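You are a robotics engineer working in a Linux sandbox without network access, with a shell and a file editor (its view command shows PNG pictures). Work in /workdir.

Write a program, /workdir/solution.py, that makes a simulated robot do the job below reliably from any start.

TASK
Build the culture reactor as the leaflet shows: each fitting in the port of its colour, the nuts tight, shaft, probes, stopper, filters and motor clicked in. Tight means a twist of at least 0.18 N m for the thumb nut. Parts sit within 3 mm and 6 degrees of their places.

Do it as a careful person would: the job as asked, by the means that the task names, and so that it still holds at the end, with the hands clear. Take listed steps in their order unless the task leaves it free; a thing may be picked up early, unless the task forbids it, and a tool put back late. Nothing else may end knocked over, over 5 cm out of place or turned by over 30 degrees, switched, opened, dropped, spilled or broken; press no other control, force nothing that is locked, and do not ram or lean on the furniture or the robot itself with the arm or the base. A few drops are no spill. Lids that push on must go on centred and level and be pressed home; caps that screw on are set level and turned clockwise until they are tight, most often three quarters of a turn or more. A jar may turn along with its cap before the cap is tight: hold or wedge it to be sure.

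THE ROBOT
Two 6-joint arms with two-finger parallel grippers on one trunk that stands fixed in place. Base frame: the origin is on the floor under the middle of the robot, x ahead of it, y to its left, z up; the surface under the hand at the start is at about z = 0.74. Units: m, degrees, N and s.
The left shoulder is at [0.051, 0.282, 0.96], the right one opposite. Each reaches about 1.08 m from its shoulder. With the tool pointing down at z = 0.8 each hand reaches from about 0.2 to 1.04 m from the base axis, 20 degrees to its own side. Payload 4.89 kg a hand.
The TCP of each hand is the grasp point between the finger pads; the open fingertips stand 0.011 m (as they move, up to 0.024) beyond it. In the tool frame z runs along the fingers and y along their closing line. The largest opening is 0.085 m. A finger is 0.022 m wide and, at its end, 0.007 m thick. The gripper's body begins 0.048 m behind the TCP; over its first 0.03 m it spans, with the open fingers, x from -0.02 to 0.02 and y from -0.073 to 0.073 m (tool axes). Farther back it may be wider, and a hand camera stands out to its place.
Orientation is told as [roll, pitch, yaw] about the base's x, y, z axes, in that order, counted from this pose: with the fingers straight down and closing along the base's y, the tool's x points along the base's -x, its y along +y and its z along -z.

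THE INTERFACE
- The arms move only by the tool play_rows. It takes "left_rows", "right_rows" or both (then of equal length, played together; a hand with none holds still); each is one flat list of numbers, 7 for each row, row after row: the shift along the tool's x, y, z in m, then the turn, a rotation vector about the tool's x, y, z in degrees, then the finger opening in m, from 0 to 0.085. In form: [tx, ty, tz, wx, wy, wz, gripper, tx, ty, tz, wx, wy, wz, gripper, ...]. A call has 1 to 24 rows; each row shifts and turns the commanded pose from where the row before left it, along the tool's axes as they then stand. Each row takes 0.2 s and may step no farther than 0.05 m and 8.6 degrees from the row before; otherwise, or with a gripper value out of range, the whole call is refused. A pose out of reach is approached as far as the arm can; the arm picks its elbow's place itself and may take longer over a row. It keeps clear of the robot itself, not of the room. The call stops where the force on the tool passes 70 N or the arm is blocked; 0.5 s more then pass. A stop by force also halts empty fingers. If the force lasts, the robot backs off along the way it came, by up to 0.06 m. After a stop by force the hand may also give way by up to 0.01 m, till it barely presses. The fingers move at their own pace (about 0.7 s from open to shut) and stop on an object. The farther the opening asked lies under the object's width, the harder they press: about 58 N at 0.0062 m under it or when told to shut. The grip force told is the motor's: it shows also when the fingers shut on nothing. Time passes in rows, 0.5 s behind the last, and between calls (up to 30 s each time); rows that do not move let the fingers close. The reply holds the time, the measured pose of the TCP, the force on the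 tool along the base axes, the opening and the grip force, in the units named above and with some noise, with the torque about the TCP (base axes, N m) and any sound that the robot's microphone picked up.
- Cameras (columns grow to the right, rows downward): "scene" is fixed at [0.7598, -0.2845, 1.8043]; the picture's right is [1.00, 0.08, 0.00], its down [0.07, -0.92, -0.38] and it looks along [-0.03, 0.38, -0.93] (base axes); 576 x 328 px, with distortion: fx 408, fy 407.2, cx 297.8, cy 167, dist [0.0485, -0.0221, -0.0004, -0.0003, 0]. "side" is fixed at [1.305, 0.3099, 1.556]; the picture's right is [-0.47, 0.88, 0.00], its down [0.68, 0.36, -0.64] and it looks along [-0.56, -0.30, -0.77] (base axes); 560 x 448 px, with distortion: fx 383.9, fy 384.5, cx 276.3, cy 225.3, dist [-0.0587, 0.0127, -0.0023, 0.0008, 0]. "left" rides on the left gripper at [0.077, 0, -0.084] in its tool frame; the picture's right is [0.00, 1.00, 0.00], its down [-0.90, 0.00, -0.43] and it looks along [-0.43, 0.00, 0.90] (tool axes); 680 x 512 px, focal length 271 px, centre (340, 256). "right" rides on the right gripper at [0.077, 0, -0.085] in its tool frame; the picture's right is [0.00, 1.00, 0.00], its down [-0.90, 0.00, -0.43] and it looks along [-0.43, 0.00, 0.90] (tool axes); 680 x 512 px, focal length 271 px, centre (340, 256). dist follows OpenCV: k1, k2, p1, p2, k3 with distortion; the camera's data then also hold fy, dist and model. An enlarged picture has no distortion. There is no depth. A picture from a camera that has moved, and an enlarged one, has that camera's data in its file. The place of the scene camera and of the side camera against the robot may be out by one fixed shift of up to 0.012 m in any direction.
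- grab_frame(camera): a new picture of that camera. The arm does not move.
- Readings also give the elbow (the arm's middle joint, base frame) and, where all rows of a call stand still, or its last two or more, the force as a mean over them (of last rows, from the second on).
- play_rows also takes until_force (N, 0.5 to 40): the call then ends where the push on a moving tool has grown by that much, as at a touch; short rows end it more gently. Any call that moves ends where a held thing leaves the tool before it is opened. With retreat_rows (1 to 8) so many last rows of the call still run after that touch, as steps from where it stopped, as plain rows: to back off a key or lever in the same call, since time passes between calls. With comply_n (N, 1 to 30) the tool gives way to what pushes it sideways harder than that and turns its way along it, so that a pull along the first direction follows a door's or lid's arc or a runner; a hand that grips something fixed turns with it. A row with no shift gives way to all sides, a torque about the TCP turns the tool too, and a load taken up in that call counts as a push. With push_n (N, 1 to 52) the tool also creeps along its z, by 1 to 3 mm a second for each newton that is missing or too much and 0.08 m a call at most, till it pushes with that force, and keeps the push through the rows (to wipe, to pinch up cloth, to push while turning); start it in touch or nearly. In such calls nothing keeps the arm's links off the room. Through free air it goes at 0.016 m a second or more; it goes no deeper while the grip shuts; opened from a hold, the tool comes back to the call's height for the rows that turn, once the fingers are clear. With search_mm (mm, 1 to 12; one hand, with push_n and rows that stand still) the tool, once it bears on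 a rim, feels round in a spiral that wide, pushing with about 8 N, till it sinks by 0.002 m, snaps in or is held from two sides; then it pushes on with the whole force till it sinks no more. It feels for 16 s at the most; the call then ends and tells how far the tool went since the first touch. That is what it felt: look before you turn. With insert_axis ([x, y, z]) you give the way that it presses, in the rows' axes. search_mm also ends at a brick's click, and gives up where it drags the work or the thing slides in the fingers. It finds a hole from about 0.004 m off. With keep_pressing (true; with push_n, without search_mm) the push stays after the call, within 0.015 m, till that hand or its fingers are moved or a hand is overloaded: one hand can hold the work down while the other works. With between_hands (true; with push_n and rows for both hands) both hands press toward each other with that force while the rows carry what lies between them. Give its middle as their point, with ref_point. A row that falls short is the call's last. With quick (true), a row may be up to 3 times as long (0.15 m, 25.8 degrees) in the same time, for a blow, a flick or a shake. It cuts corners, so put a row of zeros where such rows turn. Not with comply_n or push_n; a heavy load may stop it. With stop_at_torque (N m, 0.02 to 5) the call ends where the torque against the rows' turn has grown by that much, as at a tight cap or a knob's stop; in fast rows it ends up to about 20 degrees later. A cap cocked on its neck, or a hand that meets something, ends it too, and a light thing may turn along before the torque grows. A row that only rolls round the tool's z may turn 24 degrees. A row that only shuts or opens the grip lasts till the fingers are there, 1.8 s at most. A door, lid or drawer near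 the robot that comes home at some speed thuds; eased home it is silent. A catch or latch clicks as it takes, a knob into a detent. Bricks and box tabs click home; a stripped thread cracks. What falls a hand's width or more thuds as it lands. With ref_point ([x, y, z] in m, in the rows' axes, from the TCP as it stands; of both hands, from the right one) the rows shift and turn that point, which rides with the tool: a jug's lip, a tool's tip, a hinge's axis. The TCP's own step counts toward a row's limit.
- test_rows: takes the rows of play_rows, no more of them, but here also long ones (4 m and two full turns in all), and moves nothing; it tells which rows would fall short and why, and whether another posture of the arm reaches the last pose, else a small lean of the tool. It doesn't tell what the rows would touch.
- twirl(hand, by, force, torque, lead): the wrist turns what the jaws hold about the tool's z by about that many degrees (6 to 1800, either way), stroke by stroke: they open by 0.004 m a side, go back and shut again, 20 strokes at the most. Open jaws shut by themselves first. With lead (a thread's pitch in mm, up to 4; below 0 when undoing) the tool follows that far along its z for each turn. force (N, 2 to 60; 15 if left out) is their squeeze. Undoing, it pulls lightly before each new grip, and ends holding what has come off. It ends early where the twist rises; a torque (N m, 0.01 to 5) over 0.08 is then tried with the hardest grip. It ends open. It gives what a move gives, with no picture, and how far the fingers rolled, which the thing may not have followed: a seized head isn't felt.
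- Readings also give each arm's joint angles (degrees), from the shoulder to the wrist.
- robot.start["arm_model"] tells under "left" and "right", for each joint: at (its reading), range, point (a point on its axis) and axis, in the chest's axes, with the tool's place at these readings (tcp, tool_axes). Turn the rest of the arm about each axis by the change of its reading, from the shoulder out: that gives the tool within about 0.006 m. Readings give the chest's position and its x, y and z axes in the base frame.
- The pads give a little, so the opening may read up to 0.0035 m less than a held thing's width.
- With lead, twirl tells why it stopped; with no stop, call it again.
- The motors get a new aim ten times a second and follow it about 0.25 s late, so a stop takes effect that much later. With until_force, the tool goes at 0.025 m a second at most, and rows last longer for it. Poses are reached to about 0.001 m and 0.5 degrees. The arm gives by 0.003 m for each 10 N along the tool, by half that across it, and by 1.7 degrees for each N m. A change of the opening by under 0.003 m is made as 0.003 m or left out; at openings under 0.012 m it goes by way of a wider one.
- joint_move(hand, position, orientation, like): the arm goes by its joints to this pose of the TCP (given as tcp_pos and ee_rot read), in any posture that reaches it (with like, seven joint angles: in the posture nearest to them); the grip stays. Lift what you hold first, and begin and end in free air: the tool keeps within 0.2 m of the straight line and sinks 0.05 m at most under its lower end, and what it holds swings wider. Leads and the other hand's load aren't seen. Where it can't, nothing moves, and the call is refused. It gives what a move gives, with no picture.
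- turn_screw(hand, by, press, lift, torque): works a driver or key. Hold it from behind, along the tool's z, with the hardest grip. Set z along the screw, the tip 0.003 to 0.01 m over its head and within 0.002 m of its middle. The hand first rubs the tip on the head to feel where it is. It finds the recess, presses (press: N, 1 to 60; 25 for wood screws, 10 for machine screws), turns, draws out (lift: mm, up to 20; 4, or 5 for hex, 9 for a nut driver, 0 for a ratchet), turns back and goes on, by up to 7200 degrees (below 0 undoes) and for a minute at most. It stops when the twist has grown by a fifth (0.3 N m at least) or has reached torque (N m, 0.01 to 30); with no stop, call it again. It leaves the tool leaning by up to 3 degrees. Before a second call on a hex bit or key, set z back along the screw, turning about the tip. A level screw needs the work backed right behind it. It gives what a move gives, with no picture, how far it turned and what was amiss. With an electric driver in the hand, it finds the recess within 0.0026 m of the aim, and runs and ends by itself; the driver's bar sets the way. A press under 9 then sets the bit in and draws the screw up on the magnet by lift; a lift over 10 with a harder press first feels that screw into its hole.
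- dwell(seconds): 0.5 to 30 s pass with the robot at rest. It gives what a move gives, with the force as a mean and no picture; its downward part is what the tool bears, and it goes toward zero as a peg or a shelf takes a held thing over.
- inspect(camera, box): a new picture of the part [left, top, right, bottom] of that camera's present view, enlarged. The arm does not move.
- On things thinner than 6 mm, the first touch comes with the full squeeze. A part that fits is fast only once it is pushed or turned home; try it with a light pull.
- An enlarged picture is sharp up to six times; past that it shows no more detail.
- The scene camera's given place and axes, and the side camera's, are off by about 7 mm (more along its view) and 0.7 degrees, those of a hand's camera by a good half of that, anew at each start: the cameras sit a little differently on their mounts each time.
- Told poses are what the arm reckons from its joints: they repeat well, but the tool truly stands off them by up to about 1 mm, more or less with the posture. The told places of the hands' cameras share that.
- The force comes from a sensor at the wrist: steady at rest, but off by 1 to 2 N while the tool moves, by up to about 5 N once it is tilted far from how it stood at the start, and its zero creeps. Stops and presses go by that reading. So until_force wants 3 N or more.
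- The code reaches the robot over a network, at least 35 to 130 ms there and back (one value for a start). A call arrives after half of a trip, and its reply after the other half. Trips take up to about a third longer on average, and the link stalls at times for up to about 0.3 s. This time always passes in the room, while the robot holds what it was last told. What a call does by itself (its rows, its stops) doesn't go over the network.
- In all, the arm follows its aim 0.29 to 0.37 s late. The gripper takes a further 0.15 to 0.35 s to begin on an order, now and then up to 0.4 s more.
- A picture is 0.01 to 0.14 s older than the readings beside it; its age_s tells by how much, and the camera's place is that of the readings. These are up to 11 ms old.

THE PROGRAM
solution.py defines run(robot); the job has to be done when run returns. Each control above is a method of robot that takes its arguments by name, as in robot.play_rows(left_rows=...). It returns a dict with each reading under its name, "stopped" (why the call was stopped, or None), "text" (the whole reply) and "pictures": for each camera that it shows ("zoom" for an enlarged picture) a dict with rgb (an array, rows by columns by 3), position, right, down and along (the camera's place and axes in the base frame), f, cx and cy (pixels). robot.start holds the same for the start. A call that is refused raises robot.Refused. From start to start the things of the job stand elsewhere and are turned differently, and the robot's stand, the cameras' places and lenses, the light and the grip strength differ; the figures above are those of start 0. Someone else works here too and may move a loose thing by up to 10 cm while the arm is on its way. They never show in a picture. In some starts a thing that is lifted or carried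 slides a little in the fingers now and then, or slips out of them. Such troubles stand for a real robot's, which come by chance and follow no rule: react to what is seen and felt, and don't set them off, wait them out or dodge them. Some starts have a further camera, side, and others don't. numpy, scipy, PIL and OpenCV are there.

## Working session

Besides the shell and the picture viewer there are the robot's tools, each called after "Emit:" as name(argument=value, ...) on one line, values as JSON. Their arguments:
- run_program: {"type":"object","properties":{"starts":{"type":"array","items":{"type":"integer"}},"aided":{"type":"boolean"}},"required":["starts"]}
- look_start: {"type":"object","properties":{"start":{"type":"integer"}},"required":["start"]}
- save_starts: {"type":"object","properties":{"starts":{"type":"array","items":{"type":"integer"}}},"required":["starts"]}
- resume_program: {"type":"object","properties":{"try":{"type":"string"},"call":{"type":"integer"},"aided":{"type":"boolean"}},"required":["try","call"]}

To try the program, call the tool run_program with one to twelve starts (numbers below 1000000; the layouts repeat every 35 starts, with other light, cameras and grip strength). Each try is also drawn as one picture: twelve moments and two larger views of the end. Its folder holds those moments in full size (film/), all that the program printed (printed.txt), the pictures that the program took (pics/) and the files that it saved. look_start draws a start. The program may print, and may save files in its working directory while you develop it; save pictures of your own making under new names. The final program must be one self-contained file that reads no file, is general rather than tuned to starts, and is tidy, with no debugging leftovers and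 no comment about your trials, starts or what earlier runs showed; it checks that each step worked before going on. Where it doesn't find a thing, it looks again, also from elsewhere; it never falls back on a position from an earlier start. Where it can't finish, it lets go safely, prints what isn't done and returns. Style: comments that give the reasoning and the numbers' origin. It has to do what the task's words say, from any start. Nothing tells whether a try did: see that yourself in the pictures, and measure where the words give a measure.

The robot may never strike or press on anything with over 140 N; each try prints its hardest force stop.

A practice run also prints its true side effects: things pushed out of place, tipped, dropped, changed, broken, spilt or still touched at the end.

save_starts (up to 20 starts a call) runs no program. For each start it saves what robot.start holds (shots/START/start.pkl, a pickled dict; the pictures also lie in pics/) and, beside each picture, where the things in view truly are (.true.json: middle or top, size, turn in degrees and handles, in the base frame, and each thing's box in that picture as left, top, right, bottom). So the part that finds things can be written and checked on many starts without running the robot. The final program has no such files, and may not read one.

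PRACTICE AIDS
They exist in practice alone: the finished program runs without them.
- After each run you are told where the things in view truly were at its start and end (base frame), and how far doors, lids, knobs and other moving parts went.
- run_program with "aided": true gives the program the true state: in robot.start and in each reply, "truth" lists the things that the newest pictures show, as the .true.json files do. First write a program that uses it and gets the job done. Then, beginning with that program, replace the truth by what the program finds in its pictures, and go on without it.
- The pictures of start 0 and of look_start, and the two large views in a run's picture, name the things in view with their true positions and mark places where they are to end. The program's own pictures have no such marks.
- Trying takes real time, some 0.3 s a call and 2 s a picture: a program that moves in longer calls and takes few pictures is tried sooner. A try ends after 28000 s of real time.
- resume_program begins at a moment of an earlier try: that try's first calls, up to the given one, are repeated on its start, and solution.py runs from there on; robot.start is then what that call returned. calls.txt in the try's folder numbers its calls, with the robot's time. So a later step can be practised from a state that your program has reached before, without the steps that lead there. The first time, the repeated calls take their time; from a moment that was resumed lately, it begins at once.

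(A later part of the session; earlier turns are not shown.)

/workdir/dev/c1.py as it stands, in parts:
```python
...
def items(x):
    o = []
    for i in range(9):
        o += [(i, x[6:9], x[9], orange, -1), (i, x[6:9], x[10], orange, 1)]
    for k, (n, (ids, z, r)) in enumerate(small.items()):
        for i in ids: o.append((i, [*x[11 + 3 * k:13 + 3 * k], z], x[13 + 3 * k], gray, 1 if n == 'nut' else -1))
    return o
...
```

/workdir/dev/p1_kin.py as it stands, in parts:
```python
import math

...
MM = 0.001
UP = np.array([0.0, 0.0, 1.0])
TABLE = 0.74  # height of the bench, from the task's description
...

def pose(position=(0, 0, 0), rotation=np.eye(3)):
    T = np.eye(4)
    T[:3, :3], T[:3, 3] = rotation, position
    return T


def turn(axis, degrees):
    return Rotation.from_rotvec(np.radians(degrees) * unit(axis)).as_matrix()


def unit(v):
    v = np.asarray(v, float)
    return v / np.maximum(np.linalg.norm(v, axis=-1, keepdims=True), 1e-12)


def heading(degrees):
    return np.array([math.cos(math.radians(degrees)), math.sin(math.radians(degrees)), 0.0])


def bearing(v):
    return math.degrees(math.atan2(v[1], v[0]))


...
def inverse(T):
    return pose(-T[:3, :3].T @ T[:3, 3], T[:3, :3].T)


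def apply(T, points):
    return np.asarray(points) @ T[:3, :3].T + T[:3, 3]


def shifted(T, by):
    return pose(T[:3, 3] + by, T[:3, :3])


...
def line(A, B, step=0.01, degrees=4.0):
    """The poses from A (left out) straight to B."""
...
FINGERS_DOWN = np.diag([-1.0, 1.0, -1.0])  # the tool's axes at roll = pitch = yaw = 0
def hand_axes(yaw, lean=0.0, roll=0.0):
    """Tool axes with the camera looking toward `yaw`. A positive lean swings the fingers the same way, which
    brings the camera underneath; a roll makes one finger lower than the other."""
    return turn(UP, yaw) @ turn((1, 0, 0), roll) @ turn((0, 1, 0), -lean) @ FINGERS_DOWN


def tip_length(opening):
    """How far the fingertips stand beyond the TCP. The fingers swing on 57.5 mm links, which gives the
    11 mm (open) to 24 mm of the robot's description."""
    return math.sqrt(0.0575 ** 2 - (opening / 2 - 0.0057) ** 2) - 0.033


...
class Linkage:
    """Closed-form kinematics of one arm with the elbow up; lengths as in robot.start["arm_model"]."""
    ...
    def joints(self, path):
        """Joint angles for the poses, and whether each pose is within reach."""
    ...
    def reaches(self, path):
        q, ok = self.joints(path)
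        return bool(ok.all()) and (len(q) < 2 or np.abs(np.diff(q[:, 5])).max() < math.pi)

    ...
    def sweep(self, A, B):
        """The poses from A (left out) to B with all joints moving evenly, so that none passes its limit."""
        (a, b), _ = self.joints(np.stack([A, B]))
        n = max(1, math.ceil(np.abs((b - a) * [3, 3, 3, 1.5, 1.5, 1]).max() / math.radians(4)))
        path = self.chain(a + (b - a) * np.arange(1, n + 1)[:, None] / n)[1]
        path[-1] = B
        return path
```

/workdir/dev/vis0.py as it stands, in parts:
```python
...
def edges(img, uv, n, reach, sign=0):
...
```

```bash
cd /workdir/dev
cat > p2_world.py <<'E'
from p1_kin import *


# ---------------------------------------------------------------- shapes
# One description of each thing serves to find it in pictures and to keep the hand off it. All sizes are in mm
# and were measured on the kit with the hand camera; the origin is the middle of the underside, z points up.

class Shape:
    def __init__(self):
        self.drums = []    # x, y, bottom, top, radius, inner radius (above 0 for the glass, which hides nothing)
        self.blocks = []   # pose, half sizes
        self.rims = []     # circles that show as edges: x, y, z, radius
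        self.flanks = []   # turned faces, which show by their outline: x, y, z0, r0, z1, r1
        self.creases = []  # straight edges: both ends
        self.spots = []    # point, colour

    def turned(self, profile, at=(0, 0)):
        """Adds a turned body from its (height, radius) corners, bottom to top."""
        for z, r in profile:
            self.rim(z, r, at)
        for (z0, r0), (z1, r1) in zip(profile, profile[1:]):
            if z1 > z0:
                self.flanks.append(np.array([*at, z0, r0, z1, r1]) * MM)
                self.drum(z0, z1, min(r0, r1), at)
        return self

    def rim(self, z, r, at=(0, 0)):
        self.rims.append(np.array([*at, z, r]) * MM)
        return self

    def drum(self, bottom, top, r, at=(0, 0), inner=0):
        self.drums.append(np.array([*at, bottom, top, r, inner]) * MM)
        return self

    def block(self, low, high, T=np.eye(4), edges=True):
        low, high = np.array(low) * MM, np.array(high) * MM
        self.blocks.append((T @ pose((low + high) / 2), np.abs(high - low) / 2))
        if edges:
            for axis, a, b in itertools.product(range(3), (0, 1), (0, 1)):
                ends = [np.where(np.roll([e, a, b], axis), high, low) for e in (0, 1)]
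                self.creases.append(apply(T, ends))
        return self

    def crease(self, corners, T=np.eye(4)):
        corners = apply(T, np.array(corners) * MM)
        self.creases += [corners[k:k + 2] for k in range(len(corners) - 1)]
        return self

    def spot(self, colour, z, r=0, at=(0, 0), count=1):
        for a in np.arange(count) * 360 / count:
            self.spots.append(((np.array([*at, z]) + r * heading(a)) * MM, colour))
        return self

    @functools.cached_property
    def skin(self):
        """Points all over the surface, closer together on the thinner pieces."""
        def spread(a, b, gap):
            return np.linspace(a, b, max(2, math.ceil((b - a) / gap) + 1))
        points = []
        for x, y, bottom, top, r, _ in self.drums:
            gap = np.clip(r / 2, 4 * MM, 14 * MM)
            rings = [(z, r) for z in spread(bottom, top, gap)] + [(z, r / 2) for z in (bottom, top)]
            for z, s in rings:
                a = spread(0, 2 * math.pi, gap / s)[1:]
                points.append(np.stack([x + s * np.cos(a), y + s * np.sin(a), z + 0 * a], 1))
        for T, half in self.blocks:
            gap = np.clip(half.min(), 4 * MM, 14 * MM)
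            grid = np.stack(np.meshgrid(*[spread(-h, h, gap) for h in half]), -1).reshape(-1, 3)
            points.append(apply(T, grid[(np.abs(grid) > half - 1e-6).any(1)]))
        return np.concatenate(points)

    @functools.cached_property
    def ball(self):
        """Middle and radius of a ball round the shape."""
        middle = (self.skin.min(0) + self.skin.max(0)) / 2
        return middle, np.linalg.norm(self.skin - middle, axis=1).max()

    def distance(self, points):
        """Distance from the surface, below 0 inside."""
        excess = [np.abs(apply(inverse(T), points)) - half for T, half in self.blocks]
        for x, y, bottom, top, r, inner in self.drums:
            out = np.hypot(points[:, 0] - x, points[:, 1] - y)
            across = np.maximum(out - r, inner - out) if inner else out - r
            excess.append(np.stack([across, np.maximum(bottom - points[:, 2], points[:, 2] - top)], 1))
        return np.min([np.linalg.norm(np.maximum(e, 0), axis=1) + np.minimum(e.max(1), 0) for e in excess], 0)

    def hides(self, points, eye, slack):
        """Which points lie behind the shape, shrunk by `slack`, as seen from the eye."""
        def slab(start, ray, low, high):
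            ray = np.where(np.abs(ray) < 1e-9, 1e-9, ray)
            a, b = (low - start) / ray, (high - start) / ray
            return np.minimum(a, b), np.maximum(a, b)
        ray, hidden = eye - points, np.zeros(len(points), bool)
        for T, half in self.blocks:
            enter, leave = slab(apply(inverse(T), points), ray @ T[:3, :3], slack - half, half - slack)
            hidden |= np.maximum(enter.max(1), 0) < np.minimum(leave.min(1), 1)
        drums = np.array([d for d in self.drums if not d[5]])
        if len(drums):
            x, y, bottom, top, r, _ = drums.T
            dx, dy, flat = points[:, :1] - x, points[:, 1:2] - y, (ray[:, :2] ** 2).sum(1, keepdims=True) + 1e-12
            nearest = -(dx * ray[:, :1] + dy * ray[:, 1:2]) / flat
            half = np.sqrt(np.maximum(nearest ** 2 - (dx * dx + dy * dy - (r - slack) ** 2) / flat, 0))
            enter, leave = slab(points[:, 2:], ray[:, 2:], bottom + slack, top - slack)
            enter, leave = np.maximum(enter, nearest - half), np.minimum(leave, nearest + half)
            hidden |= (np.maximum(enter, 0) < np.minimum(leave, 1)).any(1)
        return hidden

    def outline(self, eye, gap):
        """Points, `gap` apart, on all lines that may show as edges from the eye, and the lines' directions."""
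        def middles(length):
            n = max(1, round(length / gap))
            return (np.arange(n)[:, None] + 0.5) / n
        points, ways, lines = [], [], list(self.creases)
        for x, y, z, r in self.rims:
            a = 2 * math.pi * middles(max(2 * math.pi * r, 8 * gap))
            points.append(np.hstack([x + r * np.cos(a), y + r * np.sin(a), z + 0 * a]))
            ways.append(np.hstack([-np.sin(a), np.cos(a), 0 * a]))
        for x, y, z0, r0, z1, r1 in self.flanks:
            toward = eye - (x, y, z0)
            grazing = (r0 + (r1 - r0) / (z1 - z0) * toward[2]) / max(math.hypot(*toward[:2]), 1e-6)
            if abs(grazing) < 0.95:
                for sign in (1, -1):
                    out = heading(bearing(toward) + sign * math.degrees(math.acos(grazing)))
                    lines.append([(x, y, z0) + r0 * out, (x, y, z1) + r1 * out])
        for a, b in lines:
            points.append(a + (b - a) * middles(np.linalg.norm(b - a)))
            ways.append(np.tile(unit(b - a), (len(points[-1]), 1)))
        return np.concatenate(points), np.concatenate(ways)


STUD_CIRCLE, STUD_ANGLES = 74, (90, 215, 325)  # uneven, so that the head plate fits one way only
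PORT_CIRCLE = 36
PORTS = {'red': 0, 'blue': 60, 'yellow': 120, 'green': 180, 'orange': 240, 'black': 300}
BEARING_FLOOR, BEARING_TOP, VESSEL_TOP, STUD_TOP = 27, 45, 110, 132
VESSEL_OUTSIDE, VESSEL_INSIDE = 56, 48.8
PLATE_TOP, COLLAR_TOP, BOSS_TOP = 6, 11, 24


def round_about(radius, degrees):
    return radius * heading(degrees)[:2]


def base_shape():
    shape = Shape().block((-85, -90, 0), (85, 90, 20)).drum(20, 32, 62, inner=VESSEL_INSIDE)
    shape.drum(20, VESSEL_TOP, VESSEL_OUTSIDE, inner=VESSEL_INSIDE)
    shape.rim(VESSEL_TOP, VESSEL_OUTSIDE).rim(VESSEL_TOP, VESSEL_INSIDE).spot('gasket', VESSEL_TOP, 52.4, count=16)
    shape.drum(20, BEARING_TOP, 11).rim(BEARING_TOP, 11)
    for a in STUD_ANGLES:
        shape.turned([(20, 6), (VESSEL_TOP, 6), (VESSEL_TOP, 3), (STUD_TOP, 3)], round_about(STUD_CIRCLE, a))
    return shape


def plate_shape():
    shape = Shape().drum(0, PLATE_TOP, 62).turned([(PLATE_TOP, 16), (BOSS_TOP, 16)]).rim(BOSS_TOP, 5.3)
    for a in STUD_ANGLES:
        shape.rim(PLATE_TOP, 3.45, round_about(STUD_CIRCLE, a))
        for out, r in ((35, 39), (58, 24), (STUD_CIRCLE, 14)):
            shape.drum(0, PLATE_TOP, r, round_about(out, a))
    for colour, a in PORTS.items():
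        at = round_about(PORT_CIRCLE, a)
        shape.turned([(PLATE_TOP, 10), (COLLAR_TOP, 10)], at).spot(colour, COLLAR_TOP, 8.5, at, 4)
    return shape


def impeller_shape(blades, blade):
    shape = Shape().rim(19, 9).rim(19, 5.5).drum(0, 19, 9).drum(0, 10, 20, inner=9)
    for a in np.arange(blades) * 360 / blades:
        shape.crease(blade, pose(rotation=turn(UP, a)))
    return shape


def probe_shape(stem, colour):
    profile = [(0, 4), (2, 6), (stem, 6), (stem, 9), (stem + 36, 9), (stem + 36, 4.5), (stem + 42, 4.5)]
    return Shape().turned(profile).spot(colour, stem + 36, 7, count=4)


def leaflet_shape():
    """An A3 sheet on a stand, leaning back by 30 degrees; the origin is the middle of its lower edge."""
    shape = Shape().block((-210, 0, 0), (210, 3, 297), pose(rotation=turn((1, 0, 0), -30)))
    return shape.block((-210, 150, 0), (210, 191, 250), edges=False)


@functools.lru_cache(maxsize=None)
def hand_shape(opening):
    """The gripper with its camera in the tool's frame, for an opening in whole mm."""
    inner, tip = opening / 2, tip_length(opening * MM) / MM
    shape = Shape().block((-30, -max(63, inner + 31), -100), (30, max(63, inner + 31), -60), edges=False)
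    shape.drum(-200, -85, 43).block((53, -24, -115), (101, 24, -66), edges=False)
    for side in (1, -1):
        shape.block((-11, side * inner, tip - 37.5), (11, side * (inner + 7.5), tip), edges=False)
        shape.block((-16, side * (inner + 1), -60), (16, side * (inner + 31), tip - 37.5), edges=False)
    return shape


class Kind:
    """A kind of part. The pads may hold it between the heights `band`, where it is `width` wide, and reach no
    lower than `floor`. `lying` is the radius it rests on when on its side; `period` is the turn about its axis
    after which it looks the same (0: any turn); `stands` tells whether it is safe on its end."""

    def __init__(self, shape, width, band, floor, lying=0, period=0, stands=True):
        self.shape, self.period, self.stands = shape, period, stands
        self.width, self.band, self.floor, self.lying = width * MM, np.array(band) * MM, floor * MM, lying * MM
        self.length = shape.skin[:, 2].max()


def filter_shape():
    return Shape().turned([(0, 1.7), (2, 3), (9, 3), (9, 5), (12, 12.5), (15.5, 12.5), (17.5, 12.5), (21, 12.5),
                           (24, 5), (24, 3), (31, 2.5)])


def condenser_shape():
    shape = Shape().turned([(0, 4), (2, 6), (38, 6), (38, 9), (53, 9), (53, 10.5), (72, 10.5), (72, 7.5), (86, 7.5)])
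    return shape.rim(86, 4.5).spot('orange', 86, 6, count=4)


def air_pipe_shape():
    shape = Shape().turned([(0, 4), (2, 6), (73, 6), (73, 9), (86, 9), (86, 7.5), (121, 7.5)])
    return shape.rim(121, 4.5).spot('green', 121, 6, count=4)


def motor_shape():
    return Shape().turned([(0, 19.3), (32, 19.3), (52.5, 19.3), (65, 19.3), (78, 19.3), (80, 17.3), (80, 8), (83, 8)])


KINDS = {
    'stirrer shaft': Kind(Shape().turned([(0, 5), (121, 5)]), 10, (98, 120), 98, 5, stands=False),
    'steel impeller': Kind(impeller_shape(6, [(10, 0, 10), (20, 0, 10), (20, 0, 0)]), 18, (10, 19), 11, period=60),
    'spacer sleeve': Kind(Shape().turned([(0, 8.5), (20, 8.5)]).rim(20, 5.5), 17, (1, 20), 4, 8.5),
    'plastic impeller': Kind(impeller_shape(3, [(9, 4.5, 9), (20, 4.5, 9), (20, -4.5, 1), (9, -4.5, 1)]), 18,
                             (10, 19), 11, period=120),
    'head plate': Kind(plate_shape(), 32, (7, 24), 12, period=360),
    'thumb nut': Kind(Shape().turned([(0, 7.5), (6, 7.5), (6, 13), (18, 13)]).rim(18, 3.4), 26, (6, 18), 4, 13),
    'drive coupling': Kind(Shape().turned([(0, 10), (18, 10)]).rim(18, 6.8), 20, (1, 18), 3, 10),
    'blanking stopper': Kind(Shape().turned([(0, 4), (2, 6), (14, 6), (14, 9), (16, 9), (20, 9), (34, 9)]), 18,
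                             (14, 34), 15, 9, stands=False),
    'temperature probe': Kind(probe_shape(58, 'yellow'), 18, (70, 94), 72, 9, stands=False),
    'oxygen probe': Kind(probe_shape(68, 'blue'), 18, (80, 104), 82, 9, stands=False),
    'acidity probe': Kind(probe_shape(68, 'red'), 18, (80, 104), 82, 9, stands=False),
    'vent condenser': Kind(condenser_shape(), 21, (53, 72), 52, 10.5, stands=False),
    'air pipe': Kind(air_pipe_shape(), 15, (98, 121), 98, 9, stands=False),
    'filter': Kind(filter_shape(), 25, (12, 21), 3, 12.5, stands=False),
    'motor': Kind(motor_shape(), 38.6, (40, 78), 54, 19.3),
}

# The rack's two rows of holes, 47 mm apart; the parts in them stand 4 mm above the bench.
RACK = {'stirrer shaft': (46, 23.5), 'air pipe': (0, 23.5), 'oxygen probe': (-46, 23.5),
        'temperature probe': (46, -23.5), 'acidity probe': (0, -23.5), 'vent condenser': (-46, -23.5)}
RACK_FLOOR = 4
HOLDER_TOP, HOLDER_HOLES = 16, ((-40, 6.5), (0, 3.5), (40, 3.5))


def rack_shape():
    shape = Shape().block((-67.5, -44, 0), (67.5, 44, 40))
    for name, at in RACK.items():
        shape.spots += [(p + np.array([*at, RACK_FLOOR]) * MM, colour) for p, colour in KINDS[name].shape.spots]
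    return shape


def holder_shape():
    shape = Shape().block((-61, -20, 0), (61, 20, HOLDER_TOP))
    for x, r in HOLDER_HOLES:
        shape.rim(HOLDER_TOP, r, (x, 0))
    return shape


# ---------------------------------------------------------------- what stands where

class Thing:
    def __init__(self, name, shape, T):
        self.name, self.shape, self.T = name, shape, T
        self.kind = KINDS.get(name)
        self.carrier = None  # the thing that it sits in and moves with

    @property
    def middle(self):
        return apply(self.T, self.shape.ball[0])

    def moved(self, T):
        return Thing(self.name, self.shape, T)


class World:
    def __init__(self):
        beam = Shape().block((-100, -550, 0), (160, 550, 1000), edges=False)  # carries the two arms
        self.things = [Thing('robot', beam, np.eye(4))]
        self.bench = None  # corners of the bench's top

    def named(self, name):
        return [t for t in self.things if t.name == name]

    def move(self, thing, T):
        change = T @ inverse(thing.T)
        thing.T = T
        for other in self.things:
            if other.carrier is thing:
                self.move(other, change @ other.T)

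    def clearance(self, points, ignore=(), cap=0.03):
        """Distance of each point from the nearest thing, up to `cap`."""
        flat = points.reshape(-1, 3)
        room = np.full(len(flat), cap)
        low, high = flat.min(0), flat.max(0)
        for thing in self.things:
            middle, reach = thing.middle, thing.shape.ball[1] + cap
            if thing not in ignore and np.linalg.norm(middle - np.clip(middle, low, high)) < reach:
                near = np.flatnonzero(((flat - middle) ** 2).sum(1) < reach ** 2)
                if len(near):
                    room[near] = np.minimum(room[near], thing.shape.distance(apply(inverse(thing.T), flat[near])))
        return room.reshape(points.shape[:-1])
E
sed -i 's/^import math$/import functools\nimport itertools\nimport math/' p1_kin.py
cat > p3_vision.py <<'E'
from p2_world import *


# ---------------------------------------------------------------- pictures

# Colours as (log R/G, log B/G), read from pictures of the kit; light and cameras shift them by up to about 0.2.
COLOURS = {'red': (1.2, -0.1), 'blue': (-0.75, 0.7), 'yellow': (0.17, -1.25), 'green': (-0.95, -0.75),
           'orange': (0.63, -0.7), 'gasket': (0.8, -0.42), 'black': (0.0, 0.0)}


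def sample(image, uv):
    """Values between pixels; 0 outside the picture."""
    flat = uv.reshape(-1, 2).astype(np.float32)
    rows = np.resize(flat, (len(flat) // 1024 + 1, 1024, 2))  # OpenCV takes no very long single row
    values = cv2.remap(image, rows, None, cv2.INTER_LINEAR).reshape(-1, *image.shape[2:])
    return values[:len(flat)].reshape(*uv.shape[:-1], *image.shape[2:])


class View:
    """One picture of a hand camera, with the hand as it stood."""

    def __init__(self, picture, arm):
        u, _, vt = np.linalg.svd(np.stack([picture['right'], picture['down'], picture['along']], 1))
        self.told, self.arm = pose(picture['position'], u @ vt), arm
        self.f, self.centre = picture['f'], np.array([picture['cx'], picture['cy']])
        self.rgb, self.size = picture['rgb'], np.array(picture['rgb'].shape[1::-1])
        self.hand = Thing('hand', hand_shape(round(arm.opening / MM)), arm.at)
        self.grains = {}

    @property
    def T(self):
        return self.told @ self.arm.camera_fix

    def project(self, points):
        seen = apply(inverse(self.T), points)
        return seen[..., :2] / np.maximum(seen[..., 2:], 0.01) * self.f + self.centre

    def inside(self, uv, border=0):
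        return ((uv > border) & (uv < self.size - 1 - border)).all(-1)

    def pixel(self, point):
        """The size of a pixel at that point."""
        return max(apply(inverse(self.T), point)[2], 0.05) / self.f

    def smooth(self, sigma=0.8):
        """The root of the brightness, whose noise is much the same in light and shade."""
        return cv2.GaussianBlur(np.sqrt(self.rgb.astype(np.float32) + 4), (0, 0), sigma)

    def chroma(self):
        logs = np.log(cv2.GaussianBlur(self.rgb, (0, 0), 1).astype(np.float32) + 8)
        return logs[..., [0, 2]] - logs[..., [1]]

    def grain(self, level):
        """Edges at 1 / 2^level of the picture's size: strength (0 to 1) times the cosine and the sine of twice
        their direction, and the strength itself. Edges that run any way at random thus average to 0."""
        if level not in self.grains:
            image = self.smooth()
            for _ in range(level):
                image = cv2.pyrDown(image)
            gx, gy = cv2.Scharr(image, -1, 1, 0, scale=1 / 32), cv2.Scharr(image, -1, 0, 1, scale=1 / 32)
            xx, yy, xy = (gx * gx).sum(2), (gy * gy).sum(2), (gx * gy).sum(2)
            noise = max(8 * np.median((xx + yy)[::4, ::4]), 0.02)
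            grain = np.stack([xx - yy, 2 * xy, xx + yy], -1) / (xx + yy + noise)[..., None]
            self.grains[level] = cv2.GaussianBlur(grain, (0, 0), 0.7), math.sqrt(noise)
        return self.grains[level]

    def unhidden(self, points, things, own=None):
        eye, free = self.T[:3, 3], np.ones(len(points), bool)
        middle = points.mean(0)
        spread, way = np.linalg.norm(points - middle, axis=1).max(), unit(middle - eye)
        for thing in [self.hand, *things]:
            if np.linalg.norm(np.cross(thing.middle - eye, way)) < thing.shape.ball[1] + spread:
                back = inverse(thing.T)
                slack = -1.5 * MM if thing is self.hand else 0.25 * MM
                free &= ~thing.shape.hides(apply(back, points), apply(back, eye), slack)
        return free

    def outline(self, thing, others, gap):
        """The thing's visible edge points, where they show, and the edges' normals there."""
        points, ways = thing.shape.outline(apply(inverse(thing.T), self.T[:3, 3]), gap)
        points, ways = apply(thing.T, points), ways @ thing.T[:3, :3].T
        uv = self.project(points)
        along = (self.project(points + 0.1 * MM * ways) - uv) * self.pixel(thing.middle) / (0.1 * MM)
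        keep = self.inside(uv, 3) & (np.linalg.norm(along, axis=1) > 0.25) & self.unhidden(points, [thing, *others])
        return points[keep], uv[keep], unit(along[keep][:, ::-1] * [1, -1])


def agreement(thing, views, others, shifts=np.zeros((1, 3)), tolerance=0.4 * MM):
    """For each shift of the thing: the share of its visible outline that runs along edges in the pictures,
    within about the tolerance. Also gives that outline's length."""
    total, count = np.zeros(len(shifts)), 0
    gap = max(thing.shape.ball[1] / 9, 1.5 * MM)
    for view in views:
        points, _, normals = view.outline(thing, others, gap)
        if len(points):
            level = int(np.clip(round(math.log2(tolerance / view.pixel(thing.middle))), 0, 4))
            grain = sample(view.grain(level)[0], view.project(points + shifts[:, None]) / 2 ** level)
            nx, ny = normals.T
            total += grain[..., 0] @ (nx * nx - ny * ny) + grain[..., 1] @ (2 * nx * ny)
            count += len(points)
    return total / max(count, 12), count * gap / max(len(views), 1)


def shift_grid(reach, step, first=(1, 0, 0), second=(0, 1, 0)):
    k = np.arange(-math.ceil(reach / step), math.ceil(reach / step) + 1) * step
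    a, b = np.meshgrid(k, k)
    near = np.hypot(a, b) < reach + step / 2
    return a[near][:, None] * first + b[near][:, None] * second


def best_pose(thing, poses, views, others, shifts, tolerance):
    """Tries each pose with each shift; gives the best and its agreement."""
    trials = []
    for T in poses:
        scores = agreement(thing.moved(T), views, others, shifts, tolerance)[0]
        trials.append((scores.max(), shifted(T, shifts[scores.argmax()])))
    score, T = max(trials, key=lambda trial: trial[0])
    return T, score


def edge_offsets(view, image, uv, normals, reach):
    """How many pixels along each normal the nearest good edge lies, and its weight."""
    steps = np.arange(-math.ceil(reach) - 2, math.ceil(reach) + 2.1, 0.5)
    profile = sample(image, uv[:, None] + steps[:, None] * normals[:, None])
    slope = np.linalg.norm(profile[:, 2:] - profile[:, :-2], axis=2)
    steps, noise = steps[1:-1], view.grain(0)[1]
    peak = (slope[:, 1:-1] >= slope[:, :-2]) & (slope[:, 1:-1] >= slope[:, 2:])
    strength = slope[:, 1:-1] ** 2 / (slope[:, 1:-1] ** 2 + (2 * noise) ** 2) * peak
    k, i = (strength * np.exp(-0.5 * (steps[1:-1] / reach) ** 2)).argmax(1), np.arange(len(uv))
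    a, b, c = slope[i, k], slope[i, k + 1], slope[i, k + 2]
    offset = steps[k + 1] + 0.25 * (a - c) / np.minimum(a - 2 * b + c, -1e-6)
    return offset, strength[i, k] * view.inside(uv, reach + 2)


def refine(freedoms, views, others, reaches, arms=()):
    """Moves things, and the cameras of the given arms on their mounts, till outlines lie on edges.
    `freedoms` gives for each thing a 6 x n matrix: the shifts and turns (about its middle) that it may make,
    each as large as it is likely to be. `reaches` are the distances over which edges are sought, in turn."""
    # The cameras are out by "a good half" of 7 mm and 0.7 degrees, says the robot's description.
    mount = np.diag([4 * MM] * 3 + [math.radians(0.4)] * 3)
    blocks = {**freedoms, **{arm: mount for arm in arms}}
    ends = np.cumsum([0] + [m.shape[1] for m in blocks.values()])
    place = {key: slice(a, b) for key, a, b in zip(blocks, ends, ends[1:])}
    images, gone = [view.smooth() for view in views], np.zeros(ends[-1])
    for reach in reaches:
        rows, offsets, weights = [], [], []
        for (view, image), thing in itertools.product(zip(views, images), freedoms):
            rest = [t for t in [*others, *freedoms] if t is not thing]
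            points, uv, normals = view.outline(thing, rest, max(thing.shape.ball[1] / 25, 0.7 * MM))
            if len(points) < 6:
                continue
            pixel = view.pixel(thing.middle)
            offset, weight = edge_offsets(view, image, uv, normals, max(reach / pixel, 1.5))
            seen = apply(inverse(view.T), points)
            pull = np.c_[normals, -(normals * seen[:, :2]).sum(1) / seen[:, 2]] * view.f * pixel / seen[:, 2:]
            row = np.zeros((len(points), ends[-1]))
            if view.arm in arms:
                row[:, place[view.arm]] = -np.c_[pull, np.cross(seen, pull)] @ mount
            pull = pull @ view.T[:3, :3].T
            row[:, place[thing]] = np.c_[pull, np.cross(points - thing.middle, pull)] @ freedoms[thing]
            # Neighbouring points err alike, so all of one outline count as some 25 of 0.12 mm or 0.4 pixels.
            error = max(0.12 * MM, 0.4 * pixel)
            rows.append(row / error)
            offsets.append(offset * pixel / error)
            weights.append(np.c_[weight * min(1, 25 / len(points)), 0 * weight + max(reach / error / 3, 1)])
        if not rows:
            return
        J, e, (weight, scale) = np.concatenate(rows), np.concatenate(offsets), np.concatenate(weights).T
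        step = np.zeros(ends[-1])
        for _ in range(6):
            w = weight / (1 + ((e - J @ step) / scale) ** 2)
            step = np.linalg.solve(J.T @ (w[:, None] * J) + np.eye(len(step)), J.T @ (w * e) - gone)
        gone += step
        for key, matrix in blocks.items():
            change = matrix @ step[place[key]]
            change = pose(change[:3], Rotation.from_rotvec(change[3:]).as_matrix())
            if key in freedoms:
                key.T = pose(key.middle) @ change @ pose(-key.middle) @ key.T
            else:
                key.camera_fix = key.camera_fix @ change


def freedom(across, up=0.0, yaw=0.0):
    """The freedom of a thing that rests on something level."""
    return np.diag([across, across, up, 0, 0, math.radians(yaw)])[:, [0, 1, 2, 5]]
E
cat > p4_arm.py <<'E'
from p3_vision import *


# ---------------------------------------------------------------- one arm

class Trouble(Exception):
    """A step went wrong; it can be tried again after a new look."""


OPEN = 0.085
CAMERA = pose((0.077, 0, -0.084), np.array([[0, -0.903, -0.43], [1, 0, 0], [0, -0.43, 0.903]]))  # in the tool
PICTURE, FOCAL = np.array([680, 512]), 271
CRUISE = 1.12  # TCP height that passes over everything; the leaflet, the tallest thing, ends at 1.0


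class Arm:
    def __init__(self, robot, side, world):
        self.robot, self.side, self.world = robot, side, world
        self.sign = 1 if side == 'left' else -1
        self.linkage = Linkage((0.06, 0.42 * self.sign, 0.96))  # the first joint, from robot.start["arm_model"]
        self.camera_fix = np.eye(4)
        self.held, self.hold = None, None  # the part in the fingers and its pose in the tool's frame
        self.heard = ''
        self.read(robot.start)
        self.aim, self.grip = self.at, min(self.opening, OPEN)  # what the arm was last told

    def read(self, reply):
        axes = Rotation.from_euler('xyz', reply[self.side + '_ee_rot'], degrees=True).as_matrix() @ FINGERS_DOWN
        self.at = pose(reply[self.side + '_tcp_pos'], axes)
        self.force, self.torque = np.array(reply[self.side + '_wrist_force']), np.array(reply[self.side + '_wrist_torque'])
        self.opening = reply[self.side + '_opening']
        self.heard += ' '.join(text for text in reply.get('text', '').split('\n') if 'heard' in text)
        if self.held:
            self.held.T = self.at @ self.hold
        return reply

    def play(self, path=(), grip=None, still=0, **options):
        """Runs through the poses, one a row. Gives the reason of an early stop, or None."""
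        self.grip = self.grip if grip is None else float(np.clip(grip, 0, OPEN))
        rows = []
        for T in path:
            step = inverse(self.aim) @ T
            rows.append([*step[:3, 3], *Rotation.from_matrix(step[:3, :3]).as_rotvec(degrees=True), self.grip])
            self.aim = T
        rows += [[0] * 6 + [self.grip]] * still
        stopped = None
        for k in range(0, len(rows), 24):
            flat = [float(value) for row in rows[k:k + 24] for value in row]
            stopped = self.read(self.robot.play_rows(**{self.side + '_rows': flat}, **options))['stopped']
            if stopped:
                break
        if stopped or 'push_n' in options:
            self.aim = self.at
        return stopped

    def look(self, point, radius):
        """An enlarged picture that holds a ball of that radius round the point."""
        seen = apply(inverse(self.at @ CAMERA @ self.camera_fix), point)
        slant = np.linalg.norm(seen) / seen[2]  # things look stretched toward the picture's border
        half = PICTURE / 2 * np.clip(radius * FOCAL * slant / seen[2] / (PICTURE[1] / 2), 1 / 6, 1)
        middle = np.clip(seen[:2] / seen[2] * FOCAL + PICTURE / 2, half, PICTURE - half)
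        return self.picture([*(middle - half), *(middle + half)])

    def picture(self, box):
        reply = self.robot.inspect(camera=self.side, box=[int(round(edge)) for edge in box])
        return View(reply['pictures']['zoom'], self)


def viewpoint(point, yaw, lean, off, distance):
    """The hand's pose from which the camera sees the point at that distance, `off` degrees from the tool's z
    toward the fingers."""
    axes = hand_axes(yaw, lean)
    ray = axes @ turn((0, 1, 0), -off) @ UP
    return pose(point - distance * ray - axes @ CAMERA[:3, 3], axes)
E
cat > /workdir/solution.py <<'E'
import sys, faulthandler, pickle, os; sys.path.insert(0, '/workdir/dev')
faulthandler.dump_traceback_later(900, exit=True)
from p4_arm import *
def thin(path, k=3): return list(path[k - 1:-1:k]) + [path[-1]]
def run(robot):
    w = World(); arms = [Arm(robot, s, w) for s in ('left', 'right')]; log = []
    park = lambda a: pose((.32, .55 * a.sign, 1.15), hand_axes(0))
    def go(a, T):
        assert a.linkage.reaches(T), T
        a.play(thin(a.linkage.sweep(a.aim, T), 2), still=2)
    for a in arms: a.play(line(a.aim, shifted(a.aim, UP * (1.13 - a.aim[2, 3])), .03))
    go(arms[1], park(arms[1]))
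    for a in arms:
        s = a.sign
        for x, y, yaw, lean in ((.62, .38, 0, -8), (.98, .36, 0, 14), (.92, .10, -30, 14), (.68, .08, -90, -8), (.42, .08, -150, -8), (.40, .30, -150, -8)):
            T = viewpoint(np.array([x, y * s, TABLE]), yaw * s, lean, 8, .48 / math.cos(math.radians(lean + 8)))
            print(a.side, np.round(T[:3, 3], 3), a.linkage.reaches(T))
            if not a.linkage.reaches(T): continue
            go(a, T); v = a.picture([140, 0, 540, 301])
            log.append(dict(side=a.side, told=v.told, f=v.f, centre=v.centre, jpg=cv2.imencode('.png', v.rgb)[1], at=a.at, opening=a.opening))
            print('  err', np.round((a.at - a.aim)[:3, 3] * 1e3, 1))
        go(a, park(a))
    pickle.dump(log, open('/workdir/data/sv_%s.pkl' % os.getcwd().split('start')[-1], 'wb'))
E
python3 - <<'E'
import sys; sys.path.insert(0,'/workdir/dev')
from p4_arm import *
K=Linkage((.06,.42,.96))
for x, y, yaw, lean in ((.62, .38, 0, -8), (.98, .36, 0, 14), (.92, .10, -30, 14), (.68, .08, -90, -8), (.42, .08, -150, -8), (.40, .30, -150, -8)):
    T = viewpoint(np.array([x, y, TABLE]), yaw, lean, 8, .48 / math.cos(math.radians(lean + 8)))
    print(np.round(T[:3,3],3),np.round((T@CAMERA)[:3,3],3),K.reaches(T),np.round(np.degrees(K.joints(T)[0])), np.round(apply(inverse(T@CAMERA),[x,y,TABLE]),3))
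print(len(hand_shape(26).skin))
E
```

```text
[0.685 0.38  1.126] [0.62 0.38 1.22] True [[ 8. 21. 65. 79.  1. -8.]] [ 0.    -0.144  0.458]
[0.881 0.36  1.157] [0.786 0.36  1.22 ] True [[ 6. 40. 38. 92. -1. -5.]] [ 0.    -0.155  0.494]
[0.834 0.149 1.157] [0.752 0.197 1.22 ] True [[ -8.  39.  39.  91.  -5. -21.]] [ 0.    -0.155  0.494]
[0.68  0.015 1.126] [0.68 0.08 1.22] True [[-25.  38.  40.  75.   7. -65.]] [ 0.    -0.144  0.458]
[0.364 0.048 1.126] [0.42 0.08 1.22] True [[ -38.   -5.   98.   96.    7. -112.]] [ 0.    -0.144  0.458]
[0.344 0.268 1.126] [0.4  0.3  1.22] True [[  -8.  -30.  116.   92.    5. -143.]] [ 0.    -0.144  0.458]
1002
```

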